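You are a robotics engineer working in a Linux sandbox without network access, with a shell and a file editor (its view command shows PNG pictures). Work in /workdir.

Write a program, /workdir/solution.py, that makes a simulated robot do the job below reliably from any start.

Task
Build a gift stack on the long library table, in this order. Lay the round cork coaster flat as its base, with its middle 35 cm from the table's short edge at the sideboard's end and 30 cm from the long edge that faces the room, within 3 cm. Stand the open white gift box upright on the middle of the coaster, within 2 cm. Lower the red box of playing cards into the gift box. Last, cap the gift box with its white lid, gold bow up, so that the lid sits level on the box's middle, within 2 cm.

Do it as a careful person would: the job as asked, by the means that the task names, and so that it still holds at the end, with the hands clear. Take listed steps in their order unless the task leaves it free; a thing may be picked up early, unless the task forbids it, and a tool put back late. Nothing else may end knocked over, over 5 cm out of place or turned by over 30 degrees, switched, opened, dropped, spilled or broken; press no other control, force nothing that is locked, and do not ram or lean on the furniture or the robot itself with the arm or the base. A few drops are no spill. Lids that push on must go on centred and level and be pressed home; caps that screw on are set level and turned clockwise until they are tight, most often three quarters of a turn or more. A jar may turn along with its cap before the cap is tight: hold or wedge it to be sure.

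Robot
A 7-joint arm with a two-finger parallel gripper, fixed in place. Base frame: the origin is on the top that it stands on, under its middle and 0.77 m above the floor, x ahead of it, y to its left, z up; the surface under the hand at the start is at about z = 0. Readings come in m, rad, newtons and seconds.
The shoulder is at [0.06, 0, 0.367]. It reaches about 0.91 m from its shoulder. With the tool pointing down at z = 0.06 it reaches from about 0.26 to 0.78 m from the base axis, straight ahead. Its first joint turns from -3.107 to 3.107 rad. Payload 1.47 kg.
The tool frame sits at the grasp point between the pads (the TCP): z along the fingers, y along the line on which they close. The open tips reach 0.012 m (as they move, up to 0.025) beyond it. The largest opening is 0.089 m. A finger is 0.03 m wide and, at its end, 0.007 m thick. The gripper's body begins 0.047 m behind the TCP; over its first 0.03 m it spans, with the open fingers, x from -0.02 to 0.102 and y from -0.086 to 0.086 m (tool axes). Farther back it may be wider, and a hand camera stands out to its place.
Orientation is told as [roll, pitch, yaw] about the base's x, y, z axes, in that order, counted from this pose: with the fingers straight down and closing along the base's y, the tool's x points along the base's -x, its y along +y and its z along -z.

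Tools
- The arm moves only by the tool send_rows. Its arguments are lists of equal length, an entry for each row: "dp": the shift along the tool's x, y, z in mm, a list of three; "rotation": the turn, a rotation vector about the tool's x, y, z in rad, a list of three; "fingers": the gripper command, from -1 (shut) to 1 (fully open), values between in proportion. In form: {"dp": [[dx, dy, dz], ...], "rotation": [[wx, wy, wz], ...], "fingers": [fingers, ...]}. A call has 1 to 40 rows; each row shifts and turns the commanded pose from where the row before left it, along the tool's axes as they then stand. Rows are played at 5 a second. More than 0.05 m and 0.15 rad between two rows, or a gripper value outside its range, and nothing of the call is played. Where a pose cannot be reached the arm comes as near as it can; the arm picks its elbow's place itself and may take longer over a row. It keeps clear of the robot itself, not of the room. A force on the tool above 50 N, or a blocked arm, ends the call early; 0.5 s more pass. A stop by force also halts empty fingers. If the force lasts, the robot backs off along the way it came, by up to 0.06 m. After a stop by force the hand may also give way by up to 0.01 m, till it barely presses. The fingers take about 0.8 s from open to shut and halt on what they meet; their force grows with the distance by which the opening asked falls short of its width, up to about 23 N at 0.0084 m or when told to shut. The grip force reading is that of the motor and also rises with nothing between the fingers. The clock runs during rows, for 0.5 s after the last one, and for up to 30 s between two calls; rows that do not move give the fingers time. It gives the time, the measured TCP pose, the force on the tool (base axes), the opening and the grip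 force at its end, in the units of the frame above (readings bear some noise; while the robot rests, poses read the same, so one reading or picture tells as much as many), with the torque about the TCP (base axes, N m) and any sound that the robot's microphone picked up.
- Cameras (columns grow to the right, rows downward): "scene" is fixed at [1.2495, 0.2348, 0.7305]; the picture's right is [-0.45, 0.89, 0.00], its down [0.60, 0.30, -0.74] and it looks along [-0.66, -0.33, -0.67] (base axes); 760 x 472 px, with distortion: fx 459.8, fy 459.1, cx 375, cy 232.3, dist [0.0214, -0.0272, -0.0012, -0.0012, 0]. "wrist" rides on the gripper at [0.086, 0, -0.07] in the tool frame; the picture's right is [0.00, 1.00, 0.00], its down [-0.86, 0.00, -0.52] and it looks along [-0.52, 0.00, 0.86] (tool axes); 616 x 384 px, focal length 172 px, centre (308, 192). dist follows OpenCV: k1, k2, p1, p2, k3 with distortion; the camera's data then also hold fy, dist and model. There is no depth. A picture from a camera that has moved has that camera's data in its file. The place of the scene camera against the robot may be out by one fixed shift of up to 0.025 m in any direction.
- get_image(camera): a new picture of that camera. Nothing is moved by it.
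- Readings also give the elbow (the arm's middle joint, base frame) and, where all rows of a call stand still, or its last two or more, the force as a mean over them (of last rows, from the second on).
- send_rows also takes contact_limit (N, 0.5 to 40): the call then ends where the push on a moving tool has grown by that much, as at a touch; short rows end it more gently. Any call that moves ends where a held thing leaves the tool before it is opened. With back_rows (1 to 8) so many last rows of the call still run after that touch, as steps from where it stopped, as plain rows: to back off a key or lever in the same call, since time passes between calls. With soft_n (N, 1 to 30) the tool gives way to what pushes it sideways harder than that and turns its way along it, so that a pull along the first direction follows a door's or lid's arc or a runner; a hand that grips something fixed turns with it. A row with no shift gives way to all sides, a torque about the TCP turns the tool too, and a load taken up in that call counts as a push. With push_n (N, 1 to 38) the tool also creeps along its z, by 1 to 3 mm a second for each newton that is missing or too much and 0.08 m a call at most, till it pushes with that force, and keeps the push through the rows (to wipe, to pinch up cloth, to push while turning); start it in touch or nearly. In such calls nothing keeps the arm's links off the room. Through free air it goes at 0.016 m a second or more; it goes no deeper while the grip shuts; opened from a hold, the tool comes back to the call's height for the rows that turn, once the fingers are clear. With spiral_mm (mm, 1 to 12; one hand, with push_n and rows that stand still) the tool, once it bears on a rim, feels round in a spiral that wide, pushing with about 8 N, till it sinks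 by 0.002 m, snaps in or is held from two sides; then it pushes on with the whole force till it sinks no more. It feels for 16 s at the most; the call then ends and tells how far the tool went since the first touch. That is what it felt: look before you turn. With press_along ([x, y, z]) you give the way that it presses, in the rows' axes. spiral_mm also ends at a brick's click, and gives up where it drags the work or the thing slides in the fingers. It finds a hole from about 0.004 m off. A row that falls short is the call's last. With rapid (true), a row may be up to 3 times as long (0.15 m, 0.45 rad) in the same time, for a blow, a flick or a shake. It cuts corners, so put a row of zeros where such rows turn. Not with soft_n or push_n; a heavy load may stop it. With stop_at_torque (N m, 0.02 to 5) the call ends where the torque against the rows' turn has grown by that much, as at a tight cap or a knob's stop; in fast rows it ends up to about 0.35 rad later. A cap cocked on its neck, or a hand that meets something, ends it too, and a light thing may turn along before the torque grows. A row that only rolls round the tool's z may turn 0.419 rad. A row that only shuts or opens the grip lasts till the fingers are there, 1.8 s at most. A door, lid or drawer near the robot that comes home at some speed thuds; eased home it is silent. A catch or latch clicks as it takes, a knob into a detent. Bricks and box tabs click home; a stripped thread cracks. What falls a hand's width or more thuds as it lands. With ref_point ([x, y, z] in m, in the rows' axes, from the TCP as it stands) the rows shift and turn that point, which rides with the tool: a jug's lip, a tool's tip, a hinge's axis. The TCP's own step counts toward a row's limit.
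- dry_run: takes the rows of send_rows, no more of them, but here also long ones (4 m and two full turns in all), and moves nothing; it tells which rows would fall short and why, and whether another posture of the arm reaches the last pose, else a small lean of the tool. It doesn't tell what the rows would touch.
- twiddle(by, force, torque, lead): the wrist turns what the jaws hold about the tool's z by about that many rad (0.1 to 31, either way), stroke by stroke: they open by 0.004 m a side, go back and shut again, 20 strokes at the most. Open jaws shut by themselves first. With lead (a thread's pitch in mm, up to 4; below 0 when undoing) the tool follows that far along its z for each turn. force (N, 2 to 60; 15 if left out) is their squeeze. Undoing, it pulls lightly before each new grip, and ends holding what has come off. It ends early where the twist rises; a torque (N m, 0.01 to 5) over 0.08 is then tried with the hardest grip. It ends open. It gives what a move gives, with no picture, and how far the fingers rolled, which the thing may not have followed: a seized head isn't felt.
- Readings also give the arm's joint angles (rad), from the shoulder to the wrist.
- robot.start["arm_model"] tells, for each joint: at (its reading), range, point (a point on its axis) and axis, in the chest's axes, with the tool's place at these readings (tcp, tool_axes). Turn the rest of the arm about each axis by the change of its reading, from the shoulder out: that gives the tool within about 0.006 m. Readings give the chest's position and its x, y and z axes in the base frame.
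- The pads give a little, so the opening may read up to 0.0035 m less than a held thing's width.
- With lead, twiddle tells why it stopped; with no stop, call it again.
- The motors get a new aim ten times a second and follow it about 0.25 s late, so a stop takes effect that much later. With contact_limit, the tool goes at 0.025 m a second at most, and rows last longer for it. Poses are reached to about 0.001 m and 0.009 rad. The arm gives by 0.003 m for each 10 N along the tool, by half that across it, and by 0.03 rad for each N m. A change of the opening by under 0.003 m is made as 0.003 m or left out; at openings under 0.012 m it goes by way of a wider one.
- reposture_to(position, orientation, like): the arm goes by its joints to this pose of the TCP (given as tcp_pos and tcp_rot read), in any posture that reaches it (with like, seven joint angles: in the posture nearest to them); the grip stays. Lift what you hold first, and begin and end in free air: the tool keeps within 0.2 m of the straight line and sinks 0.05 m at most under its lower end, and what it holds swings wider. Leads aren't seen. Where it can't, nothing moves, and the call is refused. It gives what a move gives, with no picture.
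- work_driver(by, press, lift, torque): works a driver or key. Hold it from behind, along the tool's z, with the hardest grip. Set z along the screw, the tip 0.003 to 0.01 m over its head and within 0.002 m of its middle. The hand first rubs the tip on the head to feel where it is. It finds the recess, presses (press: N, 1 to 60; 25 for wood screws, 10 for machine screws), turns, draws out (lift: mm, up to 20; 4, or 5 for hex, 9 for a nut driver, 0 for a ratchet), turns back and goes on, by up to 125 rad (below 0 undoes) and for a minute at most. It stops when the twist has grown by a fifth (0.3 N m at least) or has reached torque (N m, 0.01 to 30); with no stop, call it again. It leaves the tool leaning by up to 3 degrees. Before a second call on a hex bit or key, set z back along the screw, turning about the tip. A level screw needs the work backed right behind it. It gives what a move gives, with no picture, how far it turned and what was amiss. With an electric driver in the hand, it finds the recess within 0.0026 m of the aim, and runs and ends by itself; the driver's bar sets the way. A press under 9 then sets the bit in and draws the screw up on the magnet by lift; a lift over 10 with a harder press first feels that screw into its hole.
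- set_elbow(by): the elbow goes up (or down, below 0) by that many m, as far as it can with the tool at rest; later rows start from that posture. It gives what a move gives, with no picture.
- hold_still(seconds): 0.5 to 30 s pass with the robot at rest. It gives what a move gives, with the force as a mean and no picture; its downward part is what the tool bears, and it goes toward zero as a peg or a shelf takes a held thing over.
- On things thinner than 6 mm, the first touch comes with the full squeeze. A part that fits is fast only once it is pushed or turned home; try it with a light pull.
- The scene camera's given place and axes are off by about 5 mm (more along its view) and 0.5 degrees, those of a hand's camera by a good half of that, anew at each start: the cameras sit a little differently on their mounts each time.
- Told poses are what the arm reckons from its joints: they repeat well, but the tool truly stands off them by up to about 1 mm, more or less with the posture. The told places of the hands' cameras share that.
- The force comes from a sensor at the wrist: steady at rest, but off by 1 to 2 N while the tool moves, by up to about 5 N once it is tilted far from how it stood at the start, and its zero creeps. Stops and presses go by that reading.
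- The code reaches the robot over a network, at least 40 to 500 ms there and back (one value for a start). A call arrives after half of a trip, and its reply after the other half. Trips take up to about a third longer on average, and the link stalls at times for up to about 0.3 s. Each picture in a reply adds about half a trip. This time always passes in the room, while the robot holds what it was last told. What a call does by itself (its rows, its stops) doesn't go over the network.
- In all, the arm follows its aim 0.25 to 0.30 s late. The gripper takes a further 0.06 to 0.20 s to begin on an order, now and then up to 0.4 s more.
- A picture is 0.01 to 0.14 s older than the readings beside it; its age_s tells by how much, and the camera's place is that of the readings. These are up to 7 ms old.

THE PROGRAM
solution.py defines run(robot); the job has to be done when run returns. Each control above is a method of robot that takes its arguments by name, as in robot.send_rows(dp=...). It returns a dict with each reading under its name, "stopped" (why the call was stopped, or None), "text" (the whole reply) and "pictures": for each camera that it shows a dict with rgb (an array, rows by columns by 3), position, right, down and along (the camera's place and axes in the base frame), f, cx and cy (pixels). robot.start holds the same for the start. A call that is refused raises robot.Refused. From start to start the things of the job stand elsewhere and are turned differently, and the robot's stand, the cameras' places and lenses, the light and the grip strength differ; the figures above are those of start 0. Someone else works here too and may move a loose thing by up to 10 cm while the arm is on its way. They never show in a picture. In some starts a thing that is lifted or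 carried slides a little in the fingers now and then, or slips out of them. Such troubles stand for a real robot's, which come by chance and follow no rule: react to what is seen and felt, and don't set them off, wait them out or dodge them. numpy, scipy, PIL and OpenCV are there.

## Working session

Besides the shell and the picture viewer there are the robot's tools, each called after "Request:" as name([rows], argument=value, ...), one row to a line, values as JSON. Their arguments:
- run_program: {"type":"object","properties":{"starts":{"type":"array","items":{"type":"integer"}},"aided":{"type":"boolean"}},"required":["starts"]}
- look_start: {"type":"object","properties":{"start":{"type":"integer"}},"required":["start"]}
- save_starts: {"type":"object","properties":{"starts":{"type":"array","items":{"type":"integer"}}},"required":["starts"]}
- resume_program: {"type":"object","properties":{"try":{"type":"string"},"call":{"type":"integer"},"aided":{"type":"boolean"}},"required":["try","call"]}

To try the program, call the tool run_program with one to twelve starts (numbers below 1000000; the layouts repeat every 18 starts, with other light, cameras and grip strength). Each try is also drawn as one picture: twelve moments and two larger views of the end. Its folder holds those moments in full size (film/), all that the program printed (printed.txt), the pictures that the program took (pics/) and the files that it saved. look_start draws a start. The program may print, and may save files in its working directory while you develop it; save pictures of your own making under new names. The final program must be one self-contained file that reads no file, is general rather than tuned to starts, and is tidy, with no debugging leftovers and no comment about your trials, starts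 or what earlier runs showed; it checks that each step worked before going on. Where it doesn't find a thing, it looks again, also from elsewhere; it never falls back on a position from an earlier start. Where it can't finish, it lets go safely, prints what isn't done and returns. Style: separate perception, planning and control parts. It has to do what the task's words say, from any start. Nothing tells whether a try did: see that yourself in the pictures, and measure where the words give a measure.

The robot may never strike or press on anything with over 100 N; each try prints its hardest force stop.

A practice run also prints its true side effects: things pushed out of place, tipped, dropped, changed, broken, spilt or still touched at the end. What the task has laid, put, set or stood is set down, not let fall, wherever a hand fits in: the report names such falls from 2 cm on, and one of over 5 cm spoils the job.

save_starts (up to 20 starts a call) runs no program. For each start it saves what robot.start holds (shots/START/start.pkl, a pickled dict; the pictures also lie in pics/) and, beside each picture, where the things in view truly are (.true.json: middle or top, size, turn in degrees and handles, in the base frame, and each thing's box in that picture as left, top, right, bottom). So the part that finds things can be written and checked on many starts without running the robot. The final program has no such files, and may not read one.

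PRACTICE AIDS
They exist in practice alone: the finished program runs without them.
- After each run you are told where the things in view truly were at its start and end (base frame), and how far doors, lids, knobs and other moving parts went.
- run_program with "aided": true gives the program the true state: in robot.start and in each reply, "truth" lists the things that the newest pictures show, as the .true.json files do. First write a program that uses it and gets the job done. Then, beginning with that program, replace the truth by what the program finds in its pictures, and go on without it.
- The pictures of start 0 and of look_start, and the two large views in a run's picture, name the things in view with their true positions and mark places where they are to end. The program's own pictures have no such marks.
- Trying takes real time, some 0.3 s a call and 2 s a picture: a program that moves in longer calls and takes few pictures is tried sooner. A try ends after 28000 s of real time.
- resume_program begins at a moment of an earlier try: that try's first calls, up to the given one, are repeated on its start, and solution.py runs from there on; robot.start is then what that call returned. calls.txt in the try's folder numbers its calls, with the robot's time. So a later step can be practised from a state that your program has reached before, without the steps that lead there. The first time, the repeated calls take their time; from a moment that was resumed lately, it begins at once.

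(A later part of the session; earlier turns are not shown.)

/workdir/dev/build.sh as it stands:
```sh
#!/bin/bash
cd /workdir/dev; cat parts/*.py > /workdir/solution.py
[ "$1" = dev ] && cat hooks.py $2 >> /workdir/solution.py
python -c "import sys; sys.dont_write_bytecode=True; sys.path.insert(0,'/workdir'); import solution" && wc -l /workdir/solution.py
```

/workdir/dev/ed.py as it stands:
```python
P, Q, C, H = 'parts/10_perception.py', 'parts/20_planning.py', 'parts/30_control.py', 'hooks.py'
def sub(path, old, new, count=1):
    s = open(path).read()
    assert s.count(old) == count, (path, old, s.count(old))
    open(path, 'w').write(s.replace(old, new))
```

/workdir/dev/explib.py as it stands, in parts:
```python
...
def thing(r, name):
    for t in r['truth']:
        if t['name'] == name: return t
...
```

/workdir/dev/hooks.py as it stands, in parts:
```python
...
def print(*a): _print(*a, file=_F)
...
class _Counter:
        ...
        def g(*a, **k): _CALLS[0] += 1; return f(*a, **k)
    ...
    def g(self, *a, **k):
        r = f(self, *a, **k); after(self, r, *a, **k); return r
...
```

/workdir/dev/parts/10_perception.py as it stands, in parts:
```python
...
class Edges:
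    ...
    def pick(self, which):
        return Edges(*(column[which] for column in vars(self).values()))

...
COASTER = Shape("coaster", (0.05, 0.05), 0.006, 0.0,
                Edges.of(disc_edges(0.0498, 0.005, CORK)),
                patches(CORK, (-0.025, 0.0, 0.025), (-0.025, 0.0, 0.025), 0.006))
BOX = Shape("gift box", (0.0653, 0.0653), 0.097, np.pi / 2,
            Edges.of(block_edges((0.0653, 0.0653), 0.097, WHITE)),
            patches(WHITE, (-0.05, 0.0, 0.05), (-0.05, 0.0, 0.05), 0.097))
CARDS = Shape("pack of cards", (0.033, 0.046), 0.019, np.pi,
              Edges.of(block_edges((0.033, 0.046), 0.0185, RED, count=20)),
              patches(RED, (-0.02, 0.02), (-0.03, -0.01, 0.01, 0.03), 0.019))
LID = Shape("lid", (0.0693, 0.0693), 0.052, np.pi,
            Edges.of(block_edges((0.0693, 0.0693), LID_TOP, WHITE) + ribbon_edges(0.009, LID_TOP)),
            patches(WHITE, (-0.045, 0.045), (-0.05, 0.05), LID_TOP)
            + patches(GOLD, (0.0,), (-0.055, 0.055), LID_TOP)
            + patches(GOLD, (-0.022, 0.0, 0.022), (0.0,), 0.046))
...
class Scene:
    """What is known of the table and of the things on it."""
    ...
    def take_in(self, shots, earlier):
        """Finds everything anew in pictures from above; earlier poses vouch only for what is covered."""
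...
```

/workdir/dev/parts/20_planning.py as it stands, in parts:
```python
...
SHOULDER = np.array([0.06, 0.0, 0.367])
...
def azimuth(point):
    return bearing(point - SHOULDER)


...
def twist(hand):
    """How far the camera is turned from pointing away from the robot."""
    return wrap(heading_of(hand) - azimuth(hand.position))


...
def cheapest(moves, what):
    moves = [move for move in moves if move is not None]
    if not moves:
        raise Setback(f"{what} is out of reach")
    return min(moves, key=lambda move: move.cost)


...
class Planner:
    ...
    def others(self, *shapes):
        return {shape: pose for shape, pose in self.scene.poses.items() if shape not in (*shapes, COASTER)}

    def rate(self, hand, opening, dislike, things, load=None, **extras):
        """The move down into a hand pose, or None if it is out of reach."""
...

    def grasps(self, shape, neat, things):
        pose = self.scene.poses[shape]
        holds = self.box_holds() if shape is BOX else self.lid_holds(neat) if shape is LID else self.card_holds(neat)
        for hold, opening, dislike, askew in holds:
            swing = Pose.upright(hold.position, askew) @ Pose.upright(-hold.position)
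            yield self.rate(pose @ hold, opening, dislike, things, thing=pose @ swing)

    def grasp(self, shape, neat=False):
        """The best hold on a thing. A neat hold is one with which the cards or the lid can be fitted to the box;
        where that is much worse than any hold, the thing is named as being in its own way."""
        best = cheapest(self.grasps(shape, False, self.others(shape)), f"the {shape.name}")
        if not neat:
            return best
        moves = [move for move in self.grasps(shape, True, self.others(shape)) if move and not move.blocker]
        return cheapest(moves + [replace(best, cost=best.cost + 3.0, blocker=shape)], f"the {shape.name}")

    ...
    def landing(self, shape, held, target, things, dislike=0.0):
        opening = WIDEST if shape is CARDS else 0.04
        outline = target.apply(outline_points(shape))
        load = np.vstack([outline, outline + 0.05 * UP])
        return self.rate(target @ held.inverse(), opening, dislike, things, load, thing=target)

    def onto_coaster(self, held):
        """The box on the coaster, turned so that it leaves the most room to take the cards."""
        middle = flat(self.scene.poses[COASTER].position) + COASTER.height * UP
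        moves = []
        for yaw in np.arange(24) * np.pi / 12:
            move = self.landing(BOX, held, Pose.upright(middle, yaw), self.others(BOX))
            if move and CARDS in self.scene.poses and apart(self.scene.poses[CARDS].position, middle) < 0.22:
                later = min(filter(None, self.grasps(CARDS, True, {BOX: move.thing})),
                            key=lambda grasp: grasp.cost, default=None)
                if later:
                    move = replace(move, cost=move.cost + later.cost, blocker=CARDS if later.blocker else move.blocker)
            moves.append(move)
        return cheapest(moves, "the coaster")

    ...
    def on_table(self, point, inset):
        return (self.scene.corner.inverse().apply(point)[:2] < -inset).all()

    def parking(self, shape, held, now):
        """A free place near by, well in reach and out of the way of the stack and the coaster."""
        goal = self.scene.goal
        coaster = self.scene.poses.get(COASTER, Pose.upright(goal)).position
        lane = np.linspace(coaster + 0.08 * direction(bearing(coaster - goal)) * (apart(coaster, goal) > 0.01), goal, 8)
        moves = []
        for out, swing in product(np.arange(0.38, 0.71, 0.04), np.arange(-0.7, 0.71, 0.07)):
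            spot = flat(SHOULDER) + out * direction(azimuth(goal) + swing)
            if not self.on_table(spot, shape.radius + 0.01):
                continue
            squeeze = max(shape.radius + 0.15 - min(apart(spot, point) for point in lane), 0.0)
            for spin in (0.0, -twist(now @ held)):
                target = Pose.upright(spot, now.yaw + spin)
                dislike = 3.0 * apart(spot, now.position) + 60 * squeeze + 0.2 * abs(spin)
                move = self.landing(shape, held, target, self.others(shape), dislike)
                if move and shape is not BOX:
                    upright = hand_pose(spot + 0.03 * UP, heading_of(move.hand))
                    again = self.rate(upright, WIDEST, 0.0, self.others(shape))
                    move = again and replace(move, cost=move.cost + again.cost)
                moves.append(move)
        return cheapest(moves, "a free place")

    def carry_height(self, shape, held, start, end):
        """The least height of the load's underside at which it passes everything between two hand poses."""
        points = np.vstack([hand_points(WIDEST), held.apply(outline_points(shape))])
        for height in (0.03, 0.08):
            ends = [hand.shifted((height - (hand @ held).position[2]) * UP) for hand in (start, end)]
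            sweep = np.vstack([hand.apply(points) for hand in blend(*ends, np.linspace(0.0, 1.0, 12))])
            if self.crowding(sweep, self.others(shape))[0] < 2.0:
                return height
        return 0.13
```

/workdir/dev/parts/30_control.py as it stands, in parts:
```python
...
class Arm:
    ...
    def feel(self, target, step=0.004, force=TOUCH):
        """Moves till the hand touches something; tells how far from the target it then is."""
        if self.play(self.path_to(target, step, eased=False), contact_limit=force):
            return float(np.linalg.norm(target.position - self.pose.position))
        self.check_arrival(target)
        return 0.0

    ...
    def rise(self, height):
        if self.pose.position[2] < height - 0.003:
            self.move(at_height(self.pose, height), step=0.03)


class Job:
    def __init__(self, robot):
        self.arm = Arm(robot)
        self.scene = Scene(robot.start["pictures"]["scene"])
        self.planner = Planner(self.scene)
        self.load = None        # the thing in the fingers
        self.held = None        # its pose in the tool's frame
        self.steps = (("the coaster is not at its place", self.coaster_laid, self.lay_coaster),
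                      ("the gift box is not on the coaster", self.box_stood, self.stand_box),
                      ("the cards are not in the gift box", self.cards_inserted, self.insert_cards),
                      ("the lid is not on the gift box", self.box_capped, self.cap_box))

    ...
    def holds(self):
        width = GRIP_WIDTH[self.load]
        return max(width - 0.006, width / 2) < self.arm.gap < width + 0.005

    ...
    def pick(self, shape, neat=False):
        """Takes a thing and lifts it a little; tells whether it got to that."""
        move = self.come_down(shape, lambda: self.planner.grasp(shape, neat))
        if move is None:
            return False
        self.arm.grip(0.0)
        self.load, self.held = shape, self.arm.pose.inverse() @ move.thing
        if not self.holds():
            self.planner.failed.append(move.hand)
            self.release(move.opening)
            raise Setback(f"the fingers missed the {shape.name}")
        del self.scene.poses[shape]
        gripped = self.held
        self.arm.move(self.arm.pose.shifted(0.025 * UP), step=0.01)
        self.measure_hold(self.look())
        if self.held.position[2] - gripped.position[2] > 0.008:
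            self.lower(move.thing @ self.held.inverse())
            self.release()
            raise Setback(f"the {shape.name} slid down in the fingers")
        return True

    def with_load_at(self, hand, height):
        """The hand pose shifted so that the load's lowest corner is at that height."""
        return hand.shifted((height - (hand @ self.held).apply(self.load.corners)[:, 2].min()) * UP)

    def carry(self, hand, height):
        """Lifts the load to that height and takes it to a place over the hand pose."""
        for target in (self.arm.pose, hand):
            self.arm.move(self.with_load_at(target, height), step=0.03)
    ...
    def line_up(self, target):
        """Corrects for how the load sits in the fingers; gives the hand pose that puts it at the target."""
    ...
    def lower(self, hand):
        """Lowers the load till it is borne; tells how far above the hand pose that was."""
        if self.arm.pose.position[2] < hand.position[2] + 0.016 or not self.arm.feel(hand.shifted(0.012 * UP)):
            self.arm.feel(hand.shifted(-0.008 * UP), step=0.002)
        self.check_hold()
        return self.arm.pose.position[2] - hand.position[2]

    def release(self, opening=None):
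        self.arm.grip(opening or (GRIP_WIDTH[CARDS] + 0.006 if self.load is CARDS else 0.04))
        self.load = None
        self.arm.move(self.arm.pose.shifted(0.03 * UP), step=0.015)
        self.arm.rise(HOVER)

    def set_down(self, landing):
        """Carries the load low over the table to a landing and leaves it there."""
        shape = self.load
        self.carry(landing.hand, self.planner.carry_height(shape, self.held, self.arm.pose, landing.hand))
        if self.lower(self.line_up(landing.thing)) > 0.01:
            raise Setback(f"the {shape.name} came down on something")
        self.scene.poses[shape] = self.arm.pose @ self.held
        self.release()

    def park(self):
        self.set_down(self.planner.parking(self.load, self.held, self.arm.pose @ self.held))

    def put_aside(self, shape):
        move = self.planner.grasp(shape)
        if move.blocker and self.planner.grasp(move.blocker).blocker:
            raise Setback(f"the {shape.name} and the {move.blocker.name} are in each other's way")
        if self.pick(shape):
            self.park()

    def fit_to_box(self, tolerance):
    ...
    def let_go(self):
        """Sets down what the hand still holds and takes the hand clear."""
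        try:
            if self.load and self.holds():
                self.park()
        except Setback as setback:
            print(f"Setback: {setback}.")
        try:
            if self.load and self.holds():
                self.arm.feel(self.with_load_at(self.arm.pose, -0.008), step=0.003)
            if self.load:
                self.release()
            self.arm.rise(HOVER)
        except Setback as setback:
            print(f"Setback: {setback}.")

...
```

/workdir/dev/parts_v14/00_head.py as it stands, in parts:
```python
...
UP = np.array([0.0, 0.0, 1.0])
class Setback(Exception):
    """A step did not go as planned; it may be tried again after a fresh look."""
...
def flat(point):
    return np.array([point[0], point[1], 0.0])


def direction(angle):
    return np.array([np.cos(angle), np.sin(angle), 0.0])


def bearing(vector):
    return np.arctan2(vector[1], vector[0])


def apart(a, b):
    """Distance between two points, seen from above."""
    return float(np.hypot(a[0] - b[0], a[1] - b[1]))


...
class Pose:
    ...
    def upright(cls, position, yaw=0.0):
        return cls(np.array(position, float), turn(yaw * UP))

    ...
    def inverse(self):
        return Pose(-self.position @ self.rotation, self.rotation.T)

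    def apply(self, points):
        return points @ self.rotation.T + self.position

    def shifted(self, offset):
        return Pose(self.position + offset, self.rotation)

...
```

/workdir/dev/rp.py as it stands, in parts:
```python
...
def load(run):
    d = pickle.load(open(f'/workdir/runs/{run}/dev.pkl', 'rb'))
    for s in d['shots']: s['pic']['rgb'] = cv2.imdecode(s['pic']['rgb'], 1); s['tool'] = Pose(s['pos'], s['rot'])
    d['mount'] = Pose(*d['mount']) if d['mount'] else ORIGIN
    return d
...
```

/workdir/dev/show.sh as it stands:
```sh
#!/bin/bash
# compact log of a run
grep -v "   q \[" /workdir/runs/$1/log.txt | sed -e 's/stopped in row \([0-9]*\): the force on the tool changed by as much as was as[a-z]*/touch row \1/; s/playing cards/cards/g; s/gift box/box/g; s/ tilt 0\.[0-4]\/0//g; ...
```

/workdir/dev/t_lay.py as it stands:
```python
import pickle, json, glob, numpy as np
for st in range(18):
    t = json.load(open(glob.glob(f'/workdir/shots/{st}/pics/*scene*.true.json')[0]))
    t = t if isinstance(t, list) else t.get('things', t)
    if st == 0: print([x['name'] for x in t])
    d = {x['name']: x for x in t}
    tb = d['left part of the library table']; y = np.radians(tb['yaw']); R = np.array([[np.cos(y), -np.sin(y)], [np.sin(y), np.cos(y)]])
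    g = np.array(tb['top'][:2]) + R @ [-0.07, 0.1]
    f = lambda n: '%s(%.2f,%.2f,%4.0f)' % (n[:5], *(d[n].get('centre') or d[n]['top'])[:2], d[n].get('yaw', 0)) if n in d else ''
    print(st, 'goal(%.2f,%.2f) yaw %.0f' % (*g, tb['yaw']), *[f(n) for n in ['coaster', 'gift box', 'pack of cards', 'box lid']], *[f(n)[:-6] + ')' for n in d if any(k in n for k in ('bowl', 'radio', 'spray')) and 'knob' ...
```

```bash
cd /workdir/dev; python - <<'EOF'
from ed import *
sub(Q, 'load = np.vstack([outline, outline + 0.05 * UP])', 'load = np.vstack([outline + height * UP for height in (0.0, 0.05, 0.1)])')
s = open(Q).read()
a = s.index('    def parking(self'); b = s.index('    def carry_height(')
s = s[:a] + '''    def free_places(self, shape, held, now):
        """Landings near by that are out of the way of the stack and the coaster."""
        goal = self.scene.goal
        coaster = self.scene.poses.get(COASTER, Pose.upright(goal)).position
        behind = 0.08 * direction(bearing(coaster - goal)) * (apart(coaster, goal) > 0.01)
        lane = np.linspace(coaster + behind, goal, 8)
        for out, swing in product(np.arange(0.36, 0.75, 0.03), np.arange(-0.84, 0.85, 0.06)):
            spot = flat(SHOULDER) + out * direction(azimuth(goal) + swing)
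            if not self.on_table(spot, shape.radius + 0.01):
                continue
            squeeze = max(0.21 - min(apart(spot, point) for point in lane), 0.0)
            uneven = sum(apart(spot, place) < 0.1 for place in self.uneven)
            for spin in (0.0, -twist(Pose.upright(spot, now.yaw) @ held.inverse())):
                dislike = 3.0 * apart(spot, now.position) + 60 * squeeze + 6.0 * uneven + 0.2 * abs(spin)
                yield self.landing(shape, held, Pose.upright(spot, now.yaw + spin), self.others(shape), dislike)

    def parking(self, shape, held, now):
        """The best free place, counting how well the thing can be taken from there again."""
        moves = []
        for move in sorted(filter(None, self.free_places(shape, held, now)), key=lambda move: move.cost):
            if moves and move.cost > min(other.cost for other in moves):
                break
            again = [grasp.cost for grasp in self.grasps(shape, move.thing, True, self.others(shape))]
            if again:
                moves.append(replace(move, cost=move.cost + min(again)))
        return cheapest(moves, "a free place")

''' + s[b:]
open(Q, 'w').write(s)
sub(Q, '''    def grasps(self, shape, neat, things):
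        pose = self.scene.poses[shape]
''', '''    def grasps(self, shape, pose, neat, things):
''')
sub(Q, '''            yield self.rate(pose @ hold, opening, dislike, things, thing=pose @ swing)
''', '''            move = self.rate(pose @ hold, opening, dislike, things, thing=pose @ swing)
            if move:
                yield move
''')
sub(Q, '''        best = cheapest(self.grasps(shape, False, self.others(shape)), f"the {shape.name}")
''', '''        pose, things = self.scene.poses[shape], self.others(shape)
        best = cheapest(self.grasps(shape, pose, False, things), f"the {shape.name}")
''')
sub(Q, '''[move for move in self.grasps(shape, True, self.others(shape)) if move and not move.blocker]''', '''[move for move in self.grasps(shape, pose, True, things) if not move.blocker]''')
sub(Q, '''                later = min(filter(None, self.grasps(CARDS, True, {BOX: move.thing})),
''', '''                later = min(self.grasps(CARDS, self.scene.poses[CARDS], True, {BOX: move.thing}),
''')
# control
sub(C, '''        self.held = None        # its pose in the tool's frame
''', '''        self.held = None        # its pose in the tool's frame
        self.taken_at = None    # the hand's pose when it was gripped
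''')
sub(C, '''        self.load, self.held = shape, self.arm.pose.inverse() @ move.thing
''', '''        self.load, self.held, self.taken_at = shape, self.arm.pose.inverse() @ move.thing, self.arm.pose
''')
sub(C, '''            self.lower(move.thing @ self.held.inverse())
            self.release()
            raise Setback(f"the {shape.name} slid''', '''            raise Setback(f"the {shape.name} slid''')
sub(C, '''    def with_load_at(self, hand, height):
        """The hand pose shifted so that the load's lowest corner is at that height."""
        return hand.shifted((height - (hand @ self.held).apply(self.load.corners)[:, 2].min()) * UP)

    def carry(self, hand, height):
        """Lifts the load to that height and takes it to a place over the hand pose."""
''', '''    def underside(self, hand):
        """The height of the load's lowest corner at a hand pose."""
        return (hand @ self.held).apply(self.load.corners)[:, 2].min()

    def with_load_at(self, hand, height):
        return hand.shifted((height - self.underside(hand)) * UP)

    def carry(self, hand, height=None):
        """Lifts the load to that height, or just clear of what lies between, and takes it over the hand pose."""
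        height = height or self.planner.carry_height(self.load, self.held, self.arm.pose, hand)
        height = max(height, self.underside(self.arm.pose))
''')
sub(C, '''        self.carry(landing.hand, self.planner.carry_height(shape, self.held, self.arm.pose, landing.hand))
        if self.lower(self.line_up(landing.thing)) > 0.01:
''', '''        self.carry(landing.hand)
        if self.lower(self.line_up(landing.thing)) > 0.01:
            self.planner.uneven.append(landing.thing.position)
            self.arm.rise(self.arm.pose.position[2] + 0.02)
''')
sub(C, '''    def park(self):
        self.set_down(self.planner.parking(self.load, self.held, self.arm.pose @ self.held))

''', '')
sub(C, '''        if self.pick(shape):
            self.park()
''', '''        if self.pick(shape):
            self.set_down(self.planner.parking(shape, self.held, self.arm.pose @ self.held))
''')
sub(C, '''        """Sets down what the hand still holds and takes the hand clear."""
        try:
            if self.load and self.holds():
                self.park()
        except Setback as setback:
            print(f"Setback: {setback}.")
        try:
            if self.load and self.holds():
                self.arm.feel(self.with_load_at(self.arm.pose, -0.008), step=0.003)
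''', '''        """Sets what the hand still holds back where it was, or else down on the spot, and takes the hand clear."""
        try:
            if self.load and self.holds():
                self.carry(self.taken_at)
        except Setback as setback:
            print(f"Setback: {setback}.")
        try:
            if self.load and self.holds():
                self.arm.feel(self.with_load_at(self.arm.pose, -0.02), step=0.003)
''')
EOF
cat > t_plan.py <<'EOF'
from rp import *
def mv(m): return f"cost {m.cost:.2f} at {m.hand.position*1000} twist {twist(m.hand):.2f} lean {np.arcsin(m.hand.rotation[2,0]):.2f} open {m.opening*1000:.0f} blocker {m.blocker and m.blocker.name}"
def scene_at(d, shots):
    sc = Scene.__new__(Scene); sc.wood = d['wood']; sc.mount = d['mount']; sc.corner = None; sc.poses = {}; sc.cards_inside = False
    sc.focus = np.array([0.6, -0.1, 0]); sc.take_in([(s['pic'], s['tool']) for s in shots], {}); return sc
def surveys(d):
    S = d['shots']; i = 0
    while i < len(S):
        if abs(S[i]['pos'][2] - 0.36) < 0.01: yield S[i:i + 3]; i += 3
        else: i += 1
if __name__ == '__main__':
  for run in sys.argv[1:]:
    d = load(run)
    for shots in surveys(d):
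        sc = scene_at(d, shots); pl = Planner(sc)
        print(run, shots[0]['call'], {k.name: p.position[:2] * 1000 for k, p in sc.poses.items()})
        for shape in (CARDS, LID):
            if shape in sc.poses and sc.poses[shape].position[2] < 0.02:
                t0 = time.time(); g = pl.grasp(shape); n = min(pl.grasps(shape, sc.poses[shape], True, pl.others(shape)), key=lambda m: m.cost, default=None)
                print('   ', shape.name, mv(g), '| neat', n and mv(n)); t1 = time.time()
                p = pl.parking(shape, g.hand.inverse() @ g.thing, g.thing); print('        park', mv(p), '%.1fs %.1fs' % (t1 - t0, time.time() - t1))
EOF
python t_plan.py 014_start19 014_start25
```

```text
014_start19 3 {'gift box': array([715.7,  69.3]), 'lid': array([ 734.4, -323.7]), 'pack of cards': array([ 432.5, -350.7]), 'coaster': array([373.4,  58.4])}
    pack of cards cost 4.27 at [ 424.6 -326.9   27.2] twist -0.52 lean 0.60 open 78 blocker None | neat cost 12.39 at [ 432.5 -350.7   26. ] twist -0.49 lean 0.00 open 89 blocker None
        park cost 0.44 at [ 514.9 -351.7   27.2] twist 0.03 lean 0.60 open 89 blocker None 0.0s 0.6s
    lid cost 2.01 at [ 706.8 -319.1   60.3] twist 0.29 lean 0.60 open 46 blocker None | neat cost 4.36 at [ 734.4 -323.7   59.9] twist 0.28 lean 0.36 open 46 blocker None
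        park cost 0.64 at [ 708.4 -241.7   60.3] twist -0.01 lean 0.60 open 40 blocker None 0.2s 0.8s
014_start19 20 {'gift box': array([715.7,  69.6]), 'lid': array([ 734.1, -323.5]), 'pack of cards': array([ 432.9, -350.4]), 'coaster': array([ 545. , -147.2])}
    pack of cards cost 4.10 at [ 424.9 -326.7   27.2] twist -0.51 lean 0.60 open 78 blocker None | neat cost 10.18 at [ 432.9 -350.4   26. ] twist -0.49 lean 0.00 open 78 blocker None
        park cost 0.43 at [ 514.9 -351.7   27.2] twist 0.02 lean 0.60 open 89 blocker None 0.0s 0.5s
    lid cost 1.94 at [ 720.3 -321.2   60.3] twist 0.14 lean 0.60 open 51 blocker None | neat cost 3.32 at [ 734.1 -323.5   59.9] twist 0.28 lean 0.36 open 46 blocker None
        park cost 0.73 at [ 660.5 -310.4   60.3] twist -0.00 lean 0.60 open 40 blocker None 0.2s 1.2s
014_start19 45 {'gift box': array([ 546.1, -146.5]), 'lid': array([ 734.9, -323.6]), 'pack of cards': array([ 432.8, -350.2])}
    pack of cards cost 4.05 at [ 425.  -326.5   27.2] twist -0.53 lean 0.60 open 78 blocker None | neat cost 11.34 at [ 432.8 -350.2   26. ] twist -0.50 lean 0.00 open 78 blocker None
        park cost 0.44 at [ 514.9 -351.7   27.2] twist 0.03 lean 0.60 open 89 blocker None 0.0s 0.5s
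    lid cost 1.97 at [ 721.1 -321.3   60.3] twist 0.14 lean 0.60 open 51 blocker None | neat cost 3.33 at [ 734.9 -323.6   59.9] twist 0.28 lean 0.36 open 46 blocker None
        park cost 0.78 at [ 705.  -287.3   60.3] twist 0.10 lean 0.60 open 40 blocker None 0.2s 1.0s
014_start19 61 {'gift box': array([ 545.8, -148.9]), 'lid': array([ 734.4, -323.7]), 'pack of cards': array([ 433.3, -350.7])}
    pack of cards cost 4.01 at [ 425.5 -326.9   27.2] twist -0.52 lean 0.60 open 78 blocker None | neat cost 11.06 at [ 433.3 -350.7   26. ] twist -0.50 lean 0.00 open 89 blocker None
        park cost 0.43 at [ 514.9 -351.7   27.2] twist 0.03 lean 0.60 open 89 blocker None 0.0s 0.5s
    lid cost 1.97 at [ 720.6 -321.4   60.3] twist 0.14 lean 0.60 open 51 blocker None | neat cost 3.48 at [ 734.4 -323.7   59.9] twist 0.28 lean 0.36 open 46 blocker None
        park cost 0.72 at [ 660.5 -310.4   60.3] twist -0.00 lean 0.60 open 40 blocker None 0.2s 1.4s
014_start19 89 {'gift box': array([ 546. , -146.6]), 'lid': array([ 734.4, -323.7]), 'pack of cards': array([ 369.8, -227.8])}
    pack of cards cost 0.02 at [ 369.8 -227.8   26. ] twist 0.01 lean 0.00 open 89 blocker None | neat cost 0.02 at [ 369.8 -227.8   26. ] twist 0.01 lean 0.00 open 89 blocker None
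        park cost 0.11 at [ 345.  -219.9   26. ] twist 0.03 lean 0.00 open 89 blocker None 0.0s 0.4s
    lid cost 1.97 at [ 706.8 -319.1   60.3] twist 0.29 lean 0.60 open 46 blocker None | neat cost 3.41 at [ 734.4 -323.7   59.9] twist 0.28 lean 0.36 open 46 blocker None
        park cost 0.61 at [ 690.7 -287.    60.3] twist 0.26 lean 0.60 open 40 blocker None 0.2s 0.8s
014_start19 117 {'gift box': array([ 545.9, -146.3]), 'lid': array([ 734.5, -323.8])}
    lid cost 1.97 at [ 706.9 -319.1   60.3] twist 0.29 lean 0.60 open 46 blocker None | neat cost 3.55 at [ 734.5 -323.8   59.9] twist 0.13 lean 0.36 open 51 blocker None
        park cost 0.59 at [ 690.7 -287.    60.3] twist 0.26 lean 0.60 open 40 blocker None 0.4s 0.8s
014_start19 150 {'gift box': array([ 548.1, -144.6])}
014_start25 2 {'gift box': array([791. , -21.5]), 'lid': array([ 853.7, -292.7]), 'pack of cards': array([ 608.7, -427.5]), 'coaster': array([445.1,  15.3])}
    pack of cards cost 1.30 at [ 608.7 -427.5   26.6] twist 1.71 lean -0.30 open 89 blocker None | neat cost 5.32 at [ 608.7 -427.5   26. ] twist 1.71 lean 0.00 open 89 blocker None
        park cost 0.55 at [ 565.5 -376.    26.6] twist 0.00 lean -0.30 open 89 blocker None 0.0s 0.4s
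    lid cost 5.07 at [ 834.1 -272.7   58.4] twist -0.16 lean 0.90 open 56 blocker None | neat None
        park cost 2.02 at [ 680.2 -307.    58.4] twist 0.00 lean 0.90 open 40 blocker None 0.1s 0.6s
014_start25 19 {'gift box': array([790.5, -21.3]), 'lid': array([ 853.7, -292.1]), 'pack of cards': array([ 609.3, -427.2]), 'coaster': array([ 596.4, -153.6])}
    pack of cards cost 0.93 at [ 621.9 -405.6   26. ] twist 1.67 lean 0.00 open 89 blocker None | neat cost 2.77 at [ 609.3 -427.2   26. ] twist 1.70 lean 0.00 open 89 blocker None
        park cost 0.47 at [ 613.7 -403.3   26. ] twist 0.04 lean 0.00 open 89 blocker None 0.0s 0.4s
    lid cost 3.68 at [ 843.9 -282.1   58.4] twist 0.00 lean 0.90 open 62 blocker None | neat None
        park cost 0.81 at [ 740.2 -281.1   58.4] twist 0.05 lean 0.90 open 40 blocker None 0.1s 0.5s
014_start25 44 {'gift box': array([ 597.4, -151.9]), 'lid': array([ 854.1, -291.9]), 'pack of cards': array([ 609.6, -427.2])}
    pack of cards cost 0.93 at [ 622.2 -405.6   26. ] twist 1.67 lean 0.00 open 89 blocker None | neat cost 2.32 at [ 609.6 -427.2   26. ] twist 1.70 lean 0.00 open 89 blocker None
        park cost 0.47 at [ 613.7 -403.3   26. ] twist 0.04 lean 0.00 open 89 blocker None 0.0s 0.4s
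    lid cost 3.70 at [ 844.2 -281.9   58.4] twist 0.00 lean 0.90 open 62 blocker None | neat None
        park cost 1.01 at [765.7 -21.9  58.4] twist 0.01 lean 0.90 open 40 blocker None 0.1s 0.5s
014_start25 74 {'gift box': array([ 596.3, -152.2]), 'lid': array([ 853.6, -291.9])}
    lid cost 3.67 at [ 843.7 -281.9   58.4] twist 0.00 lean 0.90 open 62 blocker None | neat None
        park cost 0.92 at [ 719.7 -326.4   58.4] twist -0.00 lean 0.90 open 40 blocker None 0.1s 0.6s
014_start25 110 {'gift box': array([ 596.3, -152.2]), 'lid': array([ 616.2, -410.3])}
    lid cost 0.12 at [ 616.2 -410.3   58.2] twist -0.01 lean 0.15 open 46 blocker None | neat cost 0.13 at [ 616.2 -410.3   57.9] twist -0.01 lean 0.12 open 46 blocker None
        park cost 0.18 at [ 565.5 -376.    58.2] twist -0.00 lean 0.15 open 40 blocker None 0.2s 0.3s
014_start25 143 {'gift box': array([ 597.2, -150.7])}
```

```bash
cd /workdir/dev; grep -n "def park\|def let_go\|taken_at" parts/30_control.py; ./build.sh dev
```

```text
109:        self.taken_at = None    # the hand's pose when it was gripped
237:        self.load, self.held, self.taken_at = shape, self.arm.pose.inverse() @ move.thing, self.arm.pose
331:    def let_go(self):
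335:                self.carry(self.taken_at)
1360 /workdir/solution.py
```

Request:
run_program(starts=[36,37,38,39,40,41,42,43,44], aided=true)

```text
start 36: the program ran to its end; ended at 350 s after 131 calls; force stops 0; side effects: none; picture: runs/015_start36/film.png
truly, at the start (base frame, m): coaster middle [0.594, 0.054, 0.003], turned -3.0 degrees; left part of the library table top [0.67, -0.25, 0.0], turned 0.0 degrees; gift box middle [0.755, -0.12, 0.049], turned -16.0 degrees; pack of cards middle [0.48, -0.232, 0.01], turned -29.0 degrees; box lid middle [0.731, -0.354, 0.026], turned -102.0 degrees; jar candle middle [0.2, -0.21, 0.045], turned 180.0 degrees
truly, at the end (base frame, m): left part of the library table top [0.67, -0.25, 0.0], turned 0.0 degrees; gift box middle [0.601, -0.151, 0.055], turned -44.0 degrees; box lid middle [0.601, -0.151, 0.103], turned -44.0 degrees
truly, parts that move: spray bottle trigger turns from 0 (shut) to 20 (open) degrees: -0 at the start, -0 to -0 on the way, -0 at the end; radio tuning knob turns from 0 (shut) to 270 (open) degrees: 0 at the start, 0 to 0 on the way, 0 at the end; radio volume knob turns from 0 (shut) to 270 (open) degrees: 0 at the start, 0 to 0 on the way, 0 at the end
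Setback: a move was stopped: stopped in row 6: the held thing left the tool; the commanded pose is now the mea
The gift stack is built.

start 37: the program ran to its end; ended at 434 s after 170 calls; force stops 0; side effects: none; picture: runs/015_start37/film.png
truly, at the start (base frame, m): coaster middle [0.373, 0.057, 0.003], turned -177.0 degrees; left part of the library table top [0.62, -0.25, 0.0], turned 0.0 degrees; gift box middle [0.716, 0.069, 0.049], turned -59.0 degrees; pack of cards middle [0.433, -0.353, 0.01], turned 19.0 degrees; box lid middle [0.736, -0.325, 0.026], turned 163.0 degrees
truly, at the end (base frame, m): left part of the library table top [0.62, -0.25, 0.0], turned 0.0 degrees; gift box middle [0.557, -0.158, 0.055], turned -103.0 degrees; box lid middle [0.557, -0.157, 0.103], turned 167.0 degrees
truly, parts that move: spray bottle trigger turns from 0 (shut) to 20 (open) degrees: -0 at the start, -0 to -0 on the way, -0 at the end; radio tuning knob turns from 0 (shut) to 270 (open) degrees: 0 at the start, 0 to 0 on the way, 0 at the end; radio volume knob turns from 0 (shut) to 270 (open) degrees: 0 at the start, 0 to 0 on the way, 0 at the end
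Setback: the coaster met something on its way.
Setback: the coaster met something on its way.
The gift stack is built.

start 38: the program ran to its end; ended at 915 s after 336 calls; force stops 0; side effects: none; picture: runs/015_start38/film.png
truly, at the start (base frame, m): coaster middle [0.492, -0.074, 0.003], turned -110.0 degrees; left part of the library table top [0.67, -0.25, 0.0], turned 0.0 degrees; gift box middle [0.715, 0.006, 0.049], turned -164.0 degrees; pack of cards middle [0.618, -0.306, 0.01], turned -106.0 degrees; box lid middle [0.825, -0.189, 0.026], turned 129.0 degrees; spray bottle trigger middle [0.452, -0.588, 0.225], turned to -0.0 degrees (shut 0.0, open 20.0); pillar candle middle [0.17, -0.39, 0.06], turned 180.0 degrees; water bowl middle [0.35, -0.39, 0.034], turned 180.0 degrees; spray bottle middle [0.42, -0.57, 0.135], turned 150.0 degrees; jar candle middle [0.2, -0.21, 0.045], turned 180.0 degrees; succulent middle [0.24, -0.55, 0.053], turned 180.0 degrees; glass vase middle [0.07, -0.54, 0.11], turned 180.0 degrees; bud vase middle [0.04, -0.36, 0.075], turned 180.0 degrees; door key middle [0.1, -0.27, 0.001], turned 30.0 degrees
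truly, at the end (base frame, m): left part of the library table top [0.67, -0.25, 0.0], turned 0.0 degrees; gift box middle [0.6, -0.149, 0.055], turned 120.0 degrees; box lid middle [0.6, -0.148, 0.103], turned 120.0 degrees
truly, parts that move: spray bottle trigger turns from 0 (shut) to 20 (open) degrees: -0 at the start, -0 to -0 on the way, -0 at the end; radio tuning knob turns from 0 (shut) to 270 (open) degrees: 0 at the start, 0 to 0 on the way, 0 at the end; radio volume knob turns from 0 (shut) to 270 (open) degrees: 0 at the start, 0 to 0 on the way, 0 at the end
Setback: the arm fell short of its aim.
Setback: the arm fell short of its aim.
Setback: the arm fell short of its aim.
Setback: the arm fell short of its aim.
Setback: the arm fell short of its aim.
Setback: the arm fell short of its aim.
Setback: the arm fell short of its aim.
Setback: the arm fell short of its aim.
Setback: the arm fell short of its aim.
The gift stack is built.

start 39: the program ran to its end; ended at 280 s after 109 calls; force stops 0; side effects: none; picture: runs/015_start39/film.png
truly, at the start (base frame, m): coaster middle [0.592, 0.051, 0.003], turned 148.0 degrees; left part of the library table top [0.67, -0.2, 0.0], turned 0.0 degrees; gift box middle [0.815, -0.014, 0.049], turned 26.0 degrees; pack of cards middle [0.505, -0.29, 0.01], turned 117.0 degrees; box lid middle [0.8, -0.226, 0.026], turned -19.0 degrees; pillar candle middle [0.17, -0.34, 0.06], turned 180.0 degrees; water bowl middle [0.35, -0.34, 0.034], turned 180.0 degrees; jar candle middle [0.2, -0.16, 0.045], turned 180.0 degrees; spray bottle trigger middle [0.452, -0.538, 0.225], turned to -0.0 degrees (shut 0.0, open 20.0); succulent middle [0.24, -0.5, 0.053], turned 180.0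 degrees; spray bottle middle [0.42, -0.52, 0.135], turned 150.0 degrees; bud vase middle [0.04, -0.31, 0.075], turned 180.0 degrees; door key middle [0.1, -0.22, 0.001], turned 30.0 degrees; glass vase middle [0.07, -0.49, 0.11], turned 180.0 degrees
truly, at the end (base frame, m): left part of the library table top [0.67, -0.2, 0.0], turned 0.0 degrees; gift box middle [0.596, -0.098, 0.055], turned 1.0 degrees; box lid middle [0.596, -0.098, 0.103], turned 1.0 degrees
truly, parts that move: spray bottle trigger turns from 0 (shut) to 20 (open) degrees: -0 at the start, -0 to -0 on the way, -0 at the end; radio tuning knob turns from 0 (shut) to 270 (open) degrees: 0 at the start, 0 to 0 on the way, 0 at the end; radio volume knob turns from 0 (shut) to 270 (open) degrees: 0 at the start, 0 to 0 on the way, 0 at the end
The gift stack is built.

start 40: the program ran to its end; ended at 928 s after 321 calls; force stops 0; side effects: gift box lid was dropped, not set down; picture: runs/015_start40/film.png
truly, at the start (base frame, m): coaster middle [0.603, 0.109, 0.003], turned 172.0 degrees; left part of the library table top [0.67, -0.2, 0.0], turned 0.0 degrees; gift box middle [0.822, 0.099, 0.049], turned 44.0 degrees; pack of cards middle [0.533, -0.279, 0.01], turned 119.0 degrees; box lid middle [0.795, -0.219, 0.026], turned 4.0 degrees
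truly, at the end (base frame, m): left part of the library table top [0.67, -0.2, 0.0], turned 0.0 degrees; gift box middle [0.601, -0.103, 0.054], turned -15.0 degrees; pack of cards middle [0.601, -0.103, 0.019], turned 31.0 degrees; box lid middle [0.667, -0.246, 0.069], turned -8.0 degrees
truly, parts that move: spray bottle trigger turns from 0 (shut) to 20 (open) degrees: -0 at the start, -0 to -0 on the way, -0 at the end; radio tuning knob turns from 0 (shut) to 270 (open) degrees: 0 at the start, 0 to 0 on the way, 0 at the end; radio volume knob turns from 0 (shut) to 270 (open) degrees: 0 at the start, 0 to 0 on the way, 0 at the end
n row 7: the held thing left the tool; the commanded pose is now the mea
Setback: a move was stopped: stopped in row 9: the held thing left the tool; the commanded pose is now the mea
Setback: the lid is not in sight.
Setback: the lid is not in sight.
Setback: the lid is not in sight.
Setback: the lid is not in sight.
Setback: the lid is not in sight.
Setback: the lid is not in sight.
Setback: the lid is not in sight.
Setback: the lid is not in sight.
Setback: the lid is not in sight.
Setback: the lid is not in sight.
Setback: the lid is not in sight.
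Not done: the lid is not on the gift box.

start 41: the program ran to its end; ended at 349 s after 136 calls; force stops 0; side effects: none; picture: runs/015_start41/film.png
truly, at the start (base frame, m): coaster middle [0.619, -0.007, 0.003], turned -34.0 degrees; left part of the library table top [0.67, -0.2, 0.0], turned 0.0 degrees; gift box middle [0.786, 0.141, 0.049], turned 82.0 degrees; pack of cards middle [0.476, -0.321, 0.01], turned -177.0 degrees; box lid middle [0.733, -0.322, 0.026], turned -167.0 degrees; jar candle middle [0.2, -0.16, 0.045], turned 180.0 degrees
truly, at the end (base frame, m): left part of the library table top [0.67, -0.2, 0.0], turned 0.0 degrees; gift box middle [0.599, -0.1, 0.055], turned 74.0 degrees; box lid middle [0.598, -0.1, 0.103], turned 164.0 degrees
truly, parts that move: spray bottle trigger turns from 0 (shut) to 20 (open) degrees: -0 at the start, -0 to -0 on the way, -0 at the end; radio tuning knob turns from 0 (shut) to 270 (open) degrees: 0 at the start, 0 to 0 on the way, 0 at the end; radio volume knob turns from 0 (shut) to 270 (open) degrees: 0 at the start, 0 to 0 on the way, 0 at the end
The gift stack is built.

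start 42: the program ran to its end; ended at 310 s after 112 calls; force stops 0; side effects: none; picture: runs/015_start42/film.png
truly, at the start (base frame, m): coaster middle [0.735, 0.094, 0.003], turned -137.0 degrees; left part of the library table top [0.67, -0.2, 0.0], turned 0.0 degrees; gift box middle [0.797, -0.125, 0.049], turned -98.0 degrees; pack of cards middle [0.477, -0.191, 0.01], turned -3.0 degrees; box lid middle [0.724, -0.361, 0.026], turned -88.0 degrees; spray bottle trigger middle [0.452, -0.538, 0.225], turned to -0.0 degrees (shut 0.0, open 20.0); water bowl middle [0.35, -0.34, 0.034], turned 180.0 degrees; spray bottle middle [0.42, -0.52, 0.135], turned 150.0 degrees; pillar candle middle [0.17, -0.34, 0.06], turned 180.0 degrees; radio tuning knob middle [0.648, -0.447, 0.056], turned to 0.0 degrees (shut 0.0, open 270.0); jar candle middle [0.2, -0.16, 0.045], turned 180.0 degrees; radio volume knob middle [0.694, -0.454, 0.056], turned to 0.0 degrees (shut 0.0, open 270.0); succulent middle [0.24, -0.5, 0.053], turned 180.0 degrees
truly, at the end (base frame, m): gift box middle [0.599, -0.101, 0.055], turned -119.0 degrees; box lid middle [0.598, -0.101, 0.103], turned -29.0 degrees
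truly, parts that move: spray bottle trigger turns from 0 (shut) to 20 (open) degrees: -0 at the start, -0 to -0 on the way, -0 at the end; radio tuning knob turns from 0 (shut) to 270 (open) degrees: 0 at the start, 0 to 0 on the way, 0 at the end; radio volume knob turns from 0 (shut) to 270 (open) degrees: 0 at the start, 0 to 0 on the way, 0 at the end
The gift stack is built.

start 43: the program ran to its end; ended at 430 s after 161 calls; force stops 0; side effects: none; picture: runs/015_start43/film.png
truly, at the start (base frame, m): coaster middle [0.445, 0.015, 0.003], turned -1.0 degrees; left part of the library table top [0.67, -0.25, 0.0], turned 0.0 degrees; gift box middle [0.79, -0.021, 0.049], turned -170.0 degrees; pack of cards middle [0.609, -0.426, 0.01], turned -30.0 degrees; box lid middle [0.853, -0.291, 0.026], turned 127.0 degrees; spray bottle trigger middle [0.452, -0.588, 0.225], turned to -0.0 degrees (shut 0.0, open 20.0); water bowl middle [0.35, -0.39, 0.034], turned 180.0 degrees; pillar candle middle [0.17, -0.39, 0.06], turned 180.0 degrees; spray bottle middle [0.42, -0.57, 0.135], turned 150.0 degrees; jar candle middle [0.2, -0.21, 0.045], turned 180.0 degrees; succulent middle [0.24, -0.55, 0.053], turned 180.0 degrees; door key middle [0.1, -0.27, 0.001], turned 30.0 degrees; glass vase middle [0.07, -0.54, 0.11], turned 180.0 degrees; bud vase middle [0.04, -0.36, 0.075], turned 180.0 degrees; radio tuning knob middle [0.648, -0.497, 0.056], turned to 0.0 degrees (shut 0.0, open 270.0)
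truly, at the end (base frame, m): gift box middle [0.594, -0.153, 0.055], turned 166.0 degrees; box lid middle [0.594, -0.154, 0.103], turned 166.0 degrees
truly, parts that move: spray bottle trigger turns from 0 (shut) to 20 (open) degrees: -0 at the start, -0 to -0 on the way, -0 at the end; radio tuning knob turns from 0 (shut) to 270 (open) degrees: 0 at the start, 0 to 0 on the way, 0 at the end; radio volume knob turns from 0 (shut) to 270 (open) degrees: 0 at the start, 0 to 0 on the way, 0 at the end
Setback: the coaster met something on its way.
Setback: the arm fell short of its aim.
The gift stack is built.

start 44: the program ran to its end; ended at 1049 s after 380 calls; force stops 0; side effects: none; picture: runs/015_start44/film.png
truly, at the start (base frame, m): coaster middle [0.45, -0.06, 0.003], turned -139.0 degrees; left part of the library table top [0.62, -0.25, 0.0], turned 0.0 degrees; gift box middle [0.779, 0.026, 0.049], turned -67.0 degrees; pack of cards middle [0.373, -0.231, 0.01], turned -83.0 degrees; box lid middle [0.761, -0.199, 0.026], turned 82.0 degrees; water bowl middle [0.3, -0.39, 0.034], turned 180.0 degrees; jar candle middle [0.15, -0.21, 0.045], turned 180.0 degrees
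truly, at the end (base frame, m): coaster middle [0.553, -0.149, 0.003], turned -177.0 degrees; left part of the library table top [0.62, -0.25, 0.0], turned 0.0 degrees; gift box middle [0.781, 0.008, 0.049], turned -76.0 degrees; pack of cards middle [0.369, -0.238, 0.01], turned -88.0 degrees; box lid middle [0.761, -0.199, 0.026], turned 82.0 degrees
truly, parts that move: spray bottle trigger turns from 0 (shut) to 20 (open) degrees: -0 at the start, -0 to -0 on the way, -0 at the end; radio tuning knob turns from 0 (shut) to 270 (open) degrees: 0 at the start, 0 to 0 on the way, 0 at the end; radio volume knob turns from 0 (shut) to 270 (open) degrees: 0 at the start, 0 to 0 on the way, 0 at the end
not clear how the gift box sits in the fingers.
Setback: it is not clear how the gift box sits in the fingers.
Setback: it is not clear how the gift box sits in the fingers.
Setback: it is not clear how the gift box sits in the fingers.
Setback: it is not clear how the gift box sits in the fingers.
Setback: it is not clear how the gift box sits in the fingers.
Setback: it is not clear how the gift box sits in the fingers.
Setback: it is not clear how the gift box sits in the fingers.
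Not done: the gift box is not on the coaster; the cards are not in the gift box; the lid is not on the gift bo
```

```bash
cd /workdir/dev; ./show.sh 015_start40 | head -60
```

```text
[26s #7] SURVEY box err [0.2 -0.3 -0.5] 0.2d | lid err [0.7 -0.8 0.] -0.4d | pack of cards err [0. -1.1 -0.5] 0.0d | coaster err [0.4 0. -0.] 0.0d | inside False goal [0.1 -2.7 0.] shots 3
[26s #7] plan push cost 0.53 at [604.5 179.8 23.8] twist 1.24 lean 0.00 open 55 to [601. -45.9 23.8]
[39s #9] follow coaster err [0. -1.3 0.] 0.0d 
[46s #11] follow coaster err [0.4 -4.6 -0.] 0.0d 
[89s #24] SURVEY box err [0.1 -0.5 -0.5] 0.3d | lid err [1. -1. 0.] -0.4d | pack of cards err [0.3 -1.1 -0.5] -0.5d | coaster err [-0.1 -1.5 0.] 0.0d | inside False goal [0.1 -2.7 0.] shots 8
[89s #24] plan grasp box cost 0.17 at [777.6 144.2 89.] twist 0.57 lean 0.15 open 40 
[89s #24] plan onto coaster cost 0.28 at [600.9 -38.7 95.] twist 0.07 lean 0.15 open 40 
[89s #24] plan grasp box cost 0.17 at [777.6 144.2 89.] twist 0.57 lean 0.15 open 40 
[98s #26] follow box err [0.3 -0.1 -0.5] -0.0d 
[102s #28] follow box err [0.6 -0.1 -0.5] 0.2d 
[111s #33] hold box err [0.6 0.2 0.] 0.2d in hand [-13.1 65.1 88.7] gap 0.0029
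[111s #33] plan onto coaster cost 0.29 at [600.6 -38. 96.1] twist 0.07 lean 0.15 open 40 
[115s #35] stop stopped in row 7: the held thing left the tool; the commanded pose is z 0.1205 F [-0.5, 0.3, -0.4] M [-0.05, -0.07, -0.01] gap 0.0
Setback: a move was stopped: stopped in row 7: the held thing left the tool; the commanded pose is now the measured one.
[141s #45] SURVEY box err [0.7 -0.7 0.5] 0.0d | lid err [1.2 -1. 0.] -0.3d | pack of cards err [0.2 -1.3 -0.5] -0.2d | coaster err [-0.4 -1.3 0.] 0.0d | inside False goal [0.1 -2.7 0.] shots 14
[141s #45] plan grasp box cost 0.04 at [755.8 119.4 89.] twist 0.55 lean 0.00 open 40 
[141s #45] plan onto coaster cost 0.27 at [617.1 -40.6 95.] twist -0.19 lean 0.00 open 40 
[141s #45] plan grasp box cost 0.04 at [755.8 119.4 89.] twist 0.55 lean 0.00 open 40 
[149s #47] follow box err [0.8 -0.3 0.5] -0.3d 
[154s #49] follow box err [0.9 -0.4 0.5] -0.2d 
[162s #54] hold box err [1.4 -0.4 -1.] -0.2d in hand [0.8 65. 90.] gap 0.0029
[162s #54] plan onto coaster cost 0.27 at [616.6 -39.4 96.1] twist -0.19 lean -0.00 open 40 
[168s #57] hold box err [1.2 -0.1 -0.8] -0.3d in hand [1.3 64.2 89.6] gap 0.0029
[174s #60] stop touch row 10 z 0.0947 F [-0.1, 0.0, 0.1] M [-0.02, 0.02, -0.03] gap 0.0029
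[174s #60] lowered box above -1.0
[200s #70] SURVEY box err [0.6 -0.4 0.5] 0.6d | lid err [1.1 -0.8 0.] -0.3d | pack of cards err [0.3 -1.2 -0.5] -0.5d | coaster err [-0.4 -1.3 0.] 0.0d | inside False goal [0.1 -2.7 0.] shots 21
[200s #70] plan grasp pack of cards cost 0.16 at [533.3 -280.2 26.] twist 1.03 lean 0.00 open 89 
[209s #72] follow pack of cards err [0.3 -1. -0.5] -0.6d 
[216s #74] follow pack of cards err [0.4 -0.7 -0.5] -0.4d 
[225s #79] hold pack of cards err [0.7 -0.9 -0.7] -0.4d in hand [-0.8 1.1 26.6] gap 0.0659
[232s #82] follow box err [-0.2 -0.9 0.5] 0.4d 
[238s #85] hold pack of cards err [-0.4 -0.1 -1.1] 0.2d in hand [-0.1 0.8 26.7] gap 0.0659
[248s #88] stop touch row 9 z 0.0359 F [0.4, 0.1, -0.2] M [-0.09, 0.01, 0.02] gap 0.0659
[248s #88] lowered pack of cards above -0.8
[275s #98] SURVEY box err [0.5 -0.1 0.5] 1.1d | lid err [0.9 -0.8 0.] -0.3d | coaster err [-0.4 -0.3 0.] 0.0d | inside True goal [0.1 -2.7 0.] shots 29
[275s #98] plan grasp lid cost 0.63 at [795.9 -219.8 59.9] twist 0.49 lean 0.36 open 46 
[283s #100] follow lid err [0.8 -0.2 0.] -0.4d 
[289s #102] follow lid err [1.1 -0.4 0.] -0.4d 
[298s #107] hold lid err [0.8 -0.5 0.5] -0.1d tilt 0.6/0 in hand [-22.1 0.5 55.3] gap 0.0181
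[303s #109] stop stopped in row 9: the held thing left the tool; the commanded pose is z 0.1831 F [-0.1, -0.1, -0.3] M [0.01, -0.01, 0.0] gap 0.0
Setback: a move was stopped: stopped in row 9: the held thing left the tool; the commanded pose is now the measured one.
[350s #128] SURVEY box err [0.2 -0.7 0.5] 0.3d | coaster err [-0.4 -0.3 0.] 0.0d | inside True goal [0.1 -2.7 0.] shots 40
Setback: the lid is not in sight.
[401s #145] SURVEY box err [0.1 -0.5 0.5] 0.3d | coaster err [-0.4 -0.3 0.] 0.0d | inside True goal [0.1 -2.7 0.] shots 48
Setback: the lid is not in sight.
[453s #162] SURVEY box err [0.1 -0.3 0.5] 0.4d | coaster err [-0.4 -0.3 0.] 0.0d | inside True goal [0.1 -2.7 0.] shots 56
Setback: the lid is not in sight.
[509s #181] SURVEY box err [0.1 -0.7 0.5] 0.3d | coaster err [-0.4 -0.3 0.] 0.0d | inside True goal [0.1 -2.7 0.] shots 64
Setback: the lid is not in sight.
[561s #198] SURVEY box err [0.1 -0.6 0.5] 0.4d | coaster err [-0.4 -0.3 0.] 0.0d | inside True goal [0.1 -2.7 0.] shots 72
Setback: the lid is not in sight.
[612s #215] SURVEY box err [0.1 -0.4 0.5] 0.3d | coaster err [-0.4 -0.3 0.] 0.0d | inside True goal [0.1 -2.7 0.] shots 80
Setback: the lid is not in sight.
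[668s #234] SURVEY box err [0.2 -0.7 0.5] 0.4d | coaster err [-0.4 -0.3 0.] 0.0d | inside True goal [0.1 -2.7 0.] shots 88
Setback: the lid is not in sight.
[719s #251] SURVEY box err [0.1 -0.7 0.5] 0.3d | coaster err [-0.4 -0.3 0.] 0.0d | inside True goal [0.1 -2.7 0.] shots 96
Setback: the lid is not in sight.
[770s #268] SURVEY box err [0.4 -0.8 0.5] 0.2d | coaster err [-0.4 -0.3 0.] 0.0d | inside True goal [0.1 -2.7 0.] shots 104
Setback: the lid is not in sight.
[827s #287] SURVEY box err [0.2 -0.6 0.5] 0.3d | coaster err [-0.4 -0.3 0.] 0.0d | inside True goal [0.1 -2.7 0.] shots 112
```

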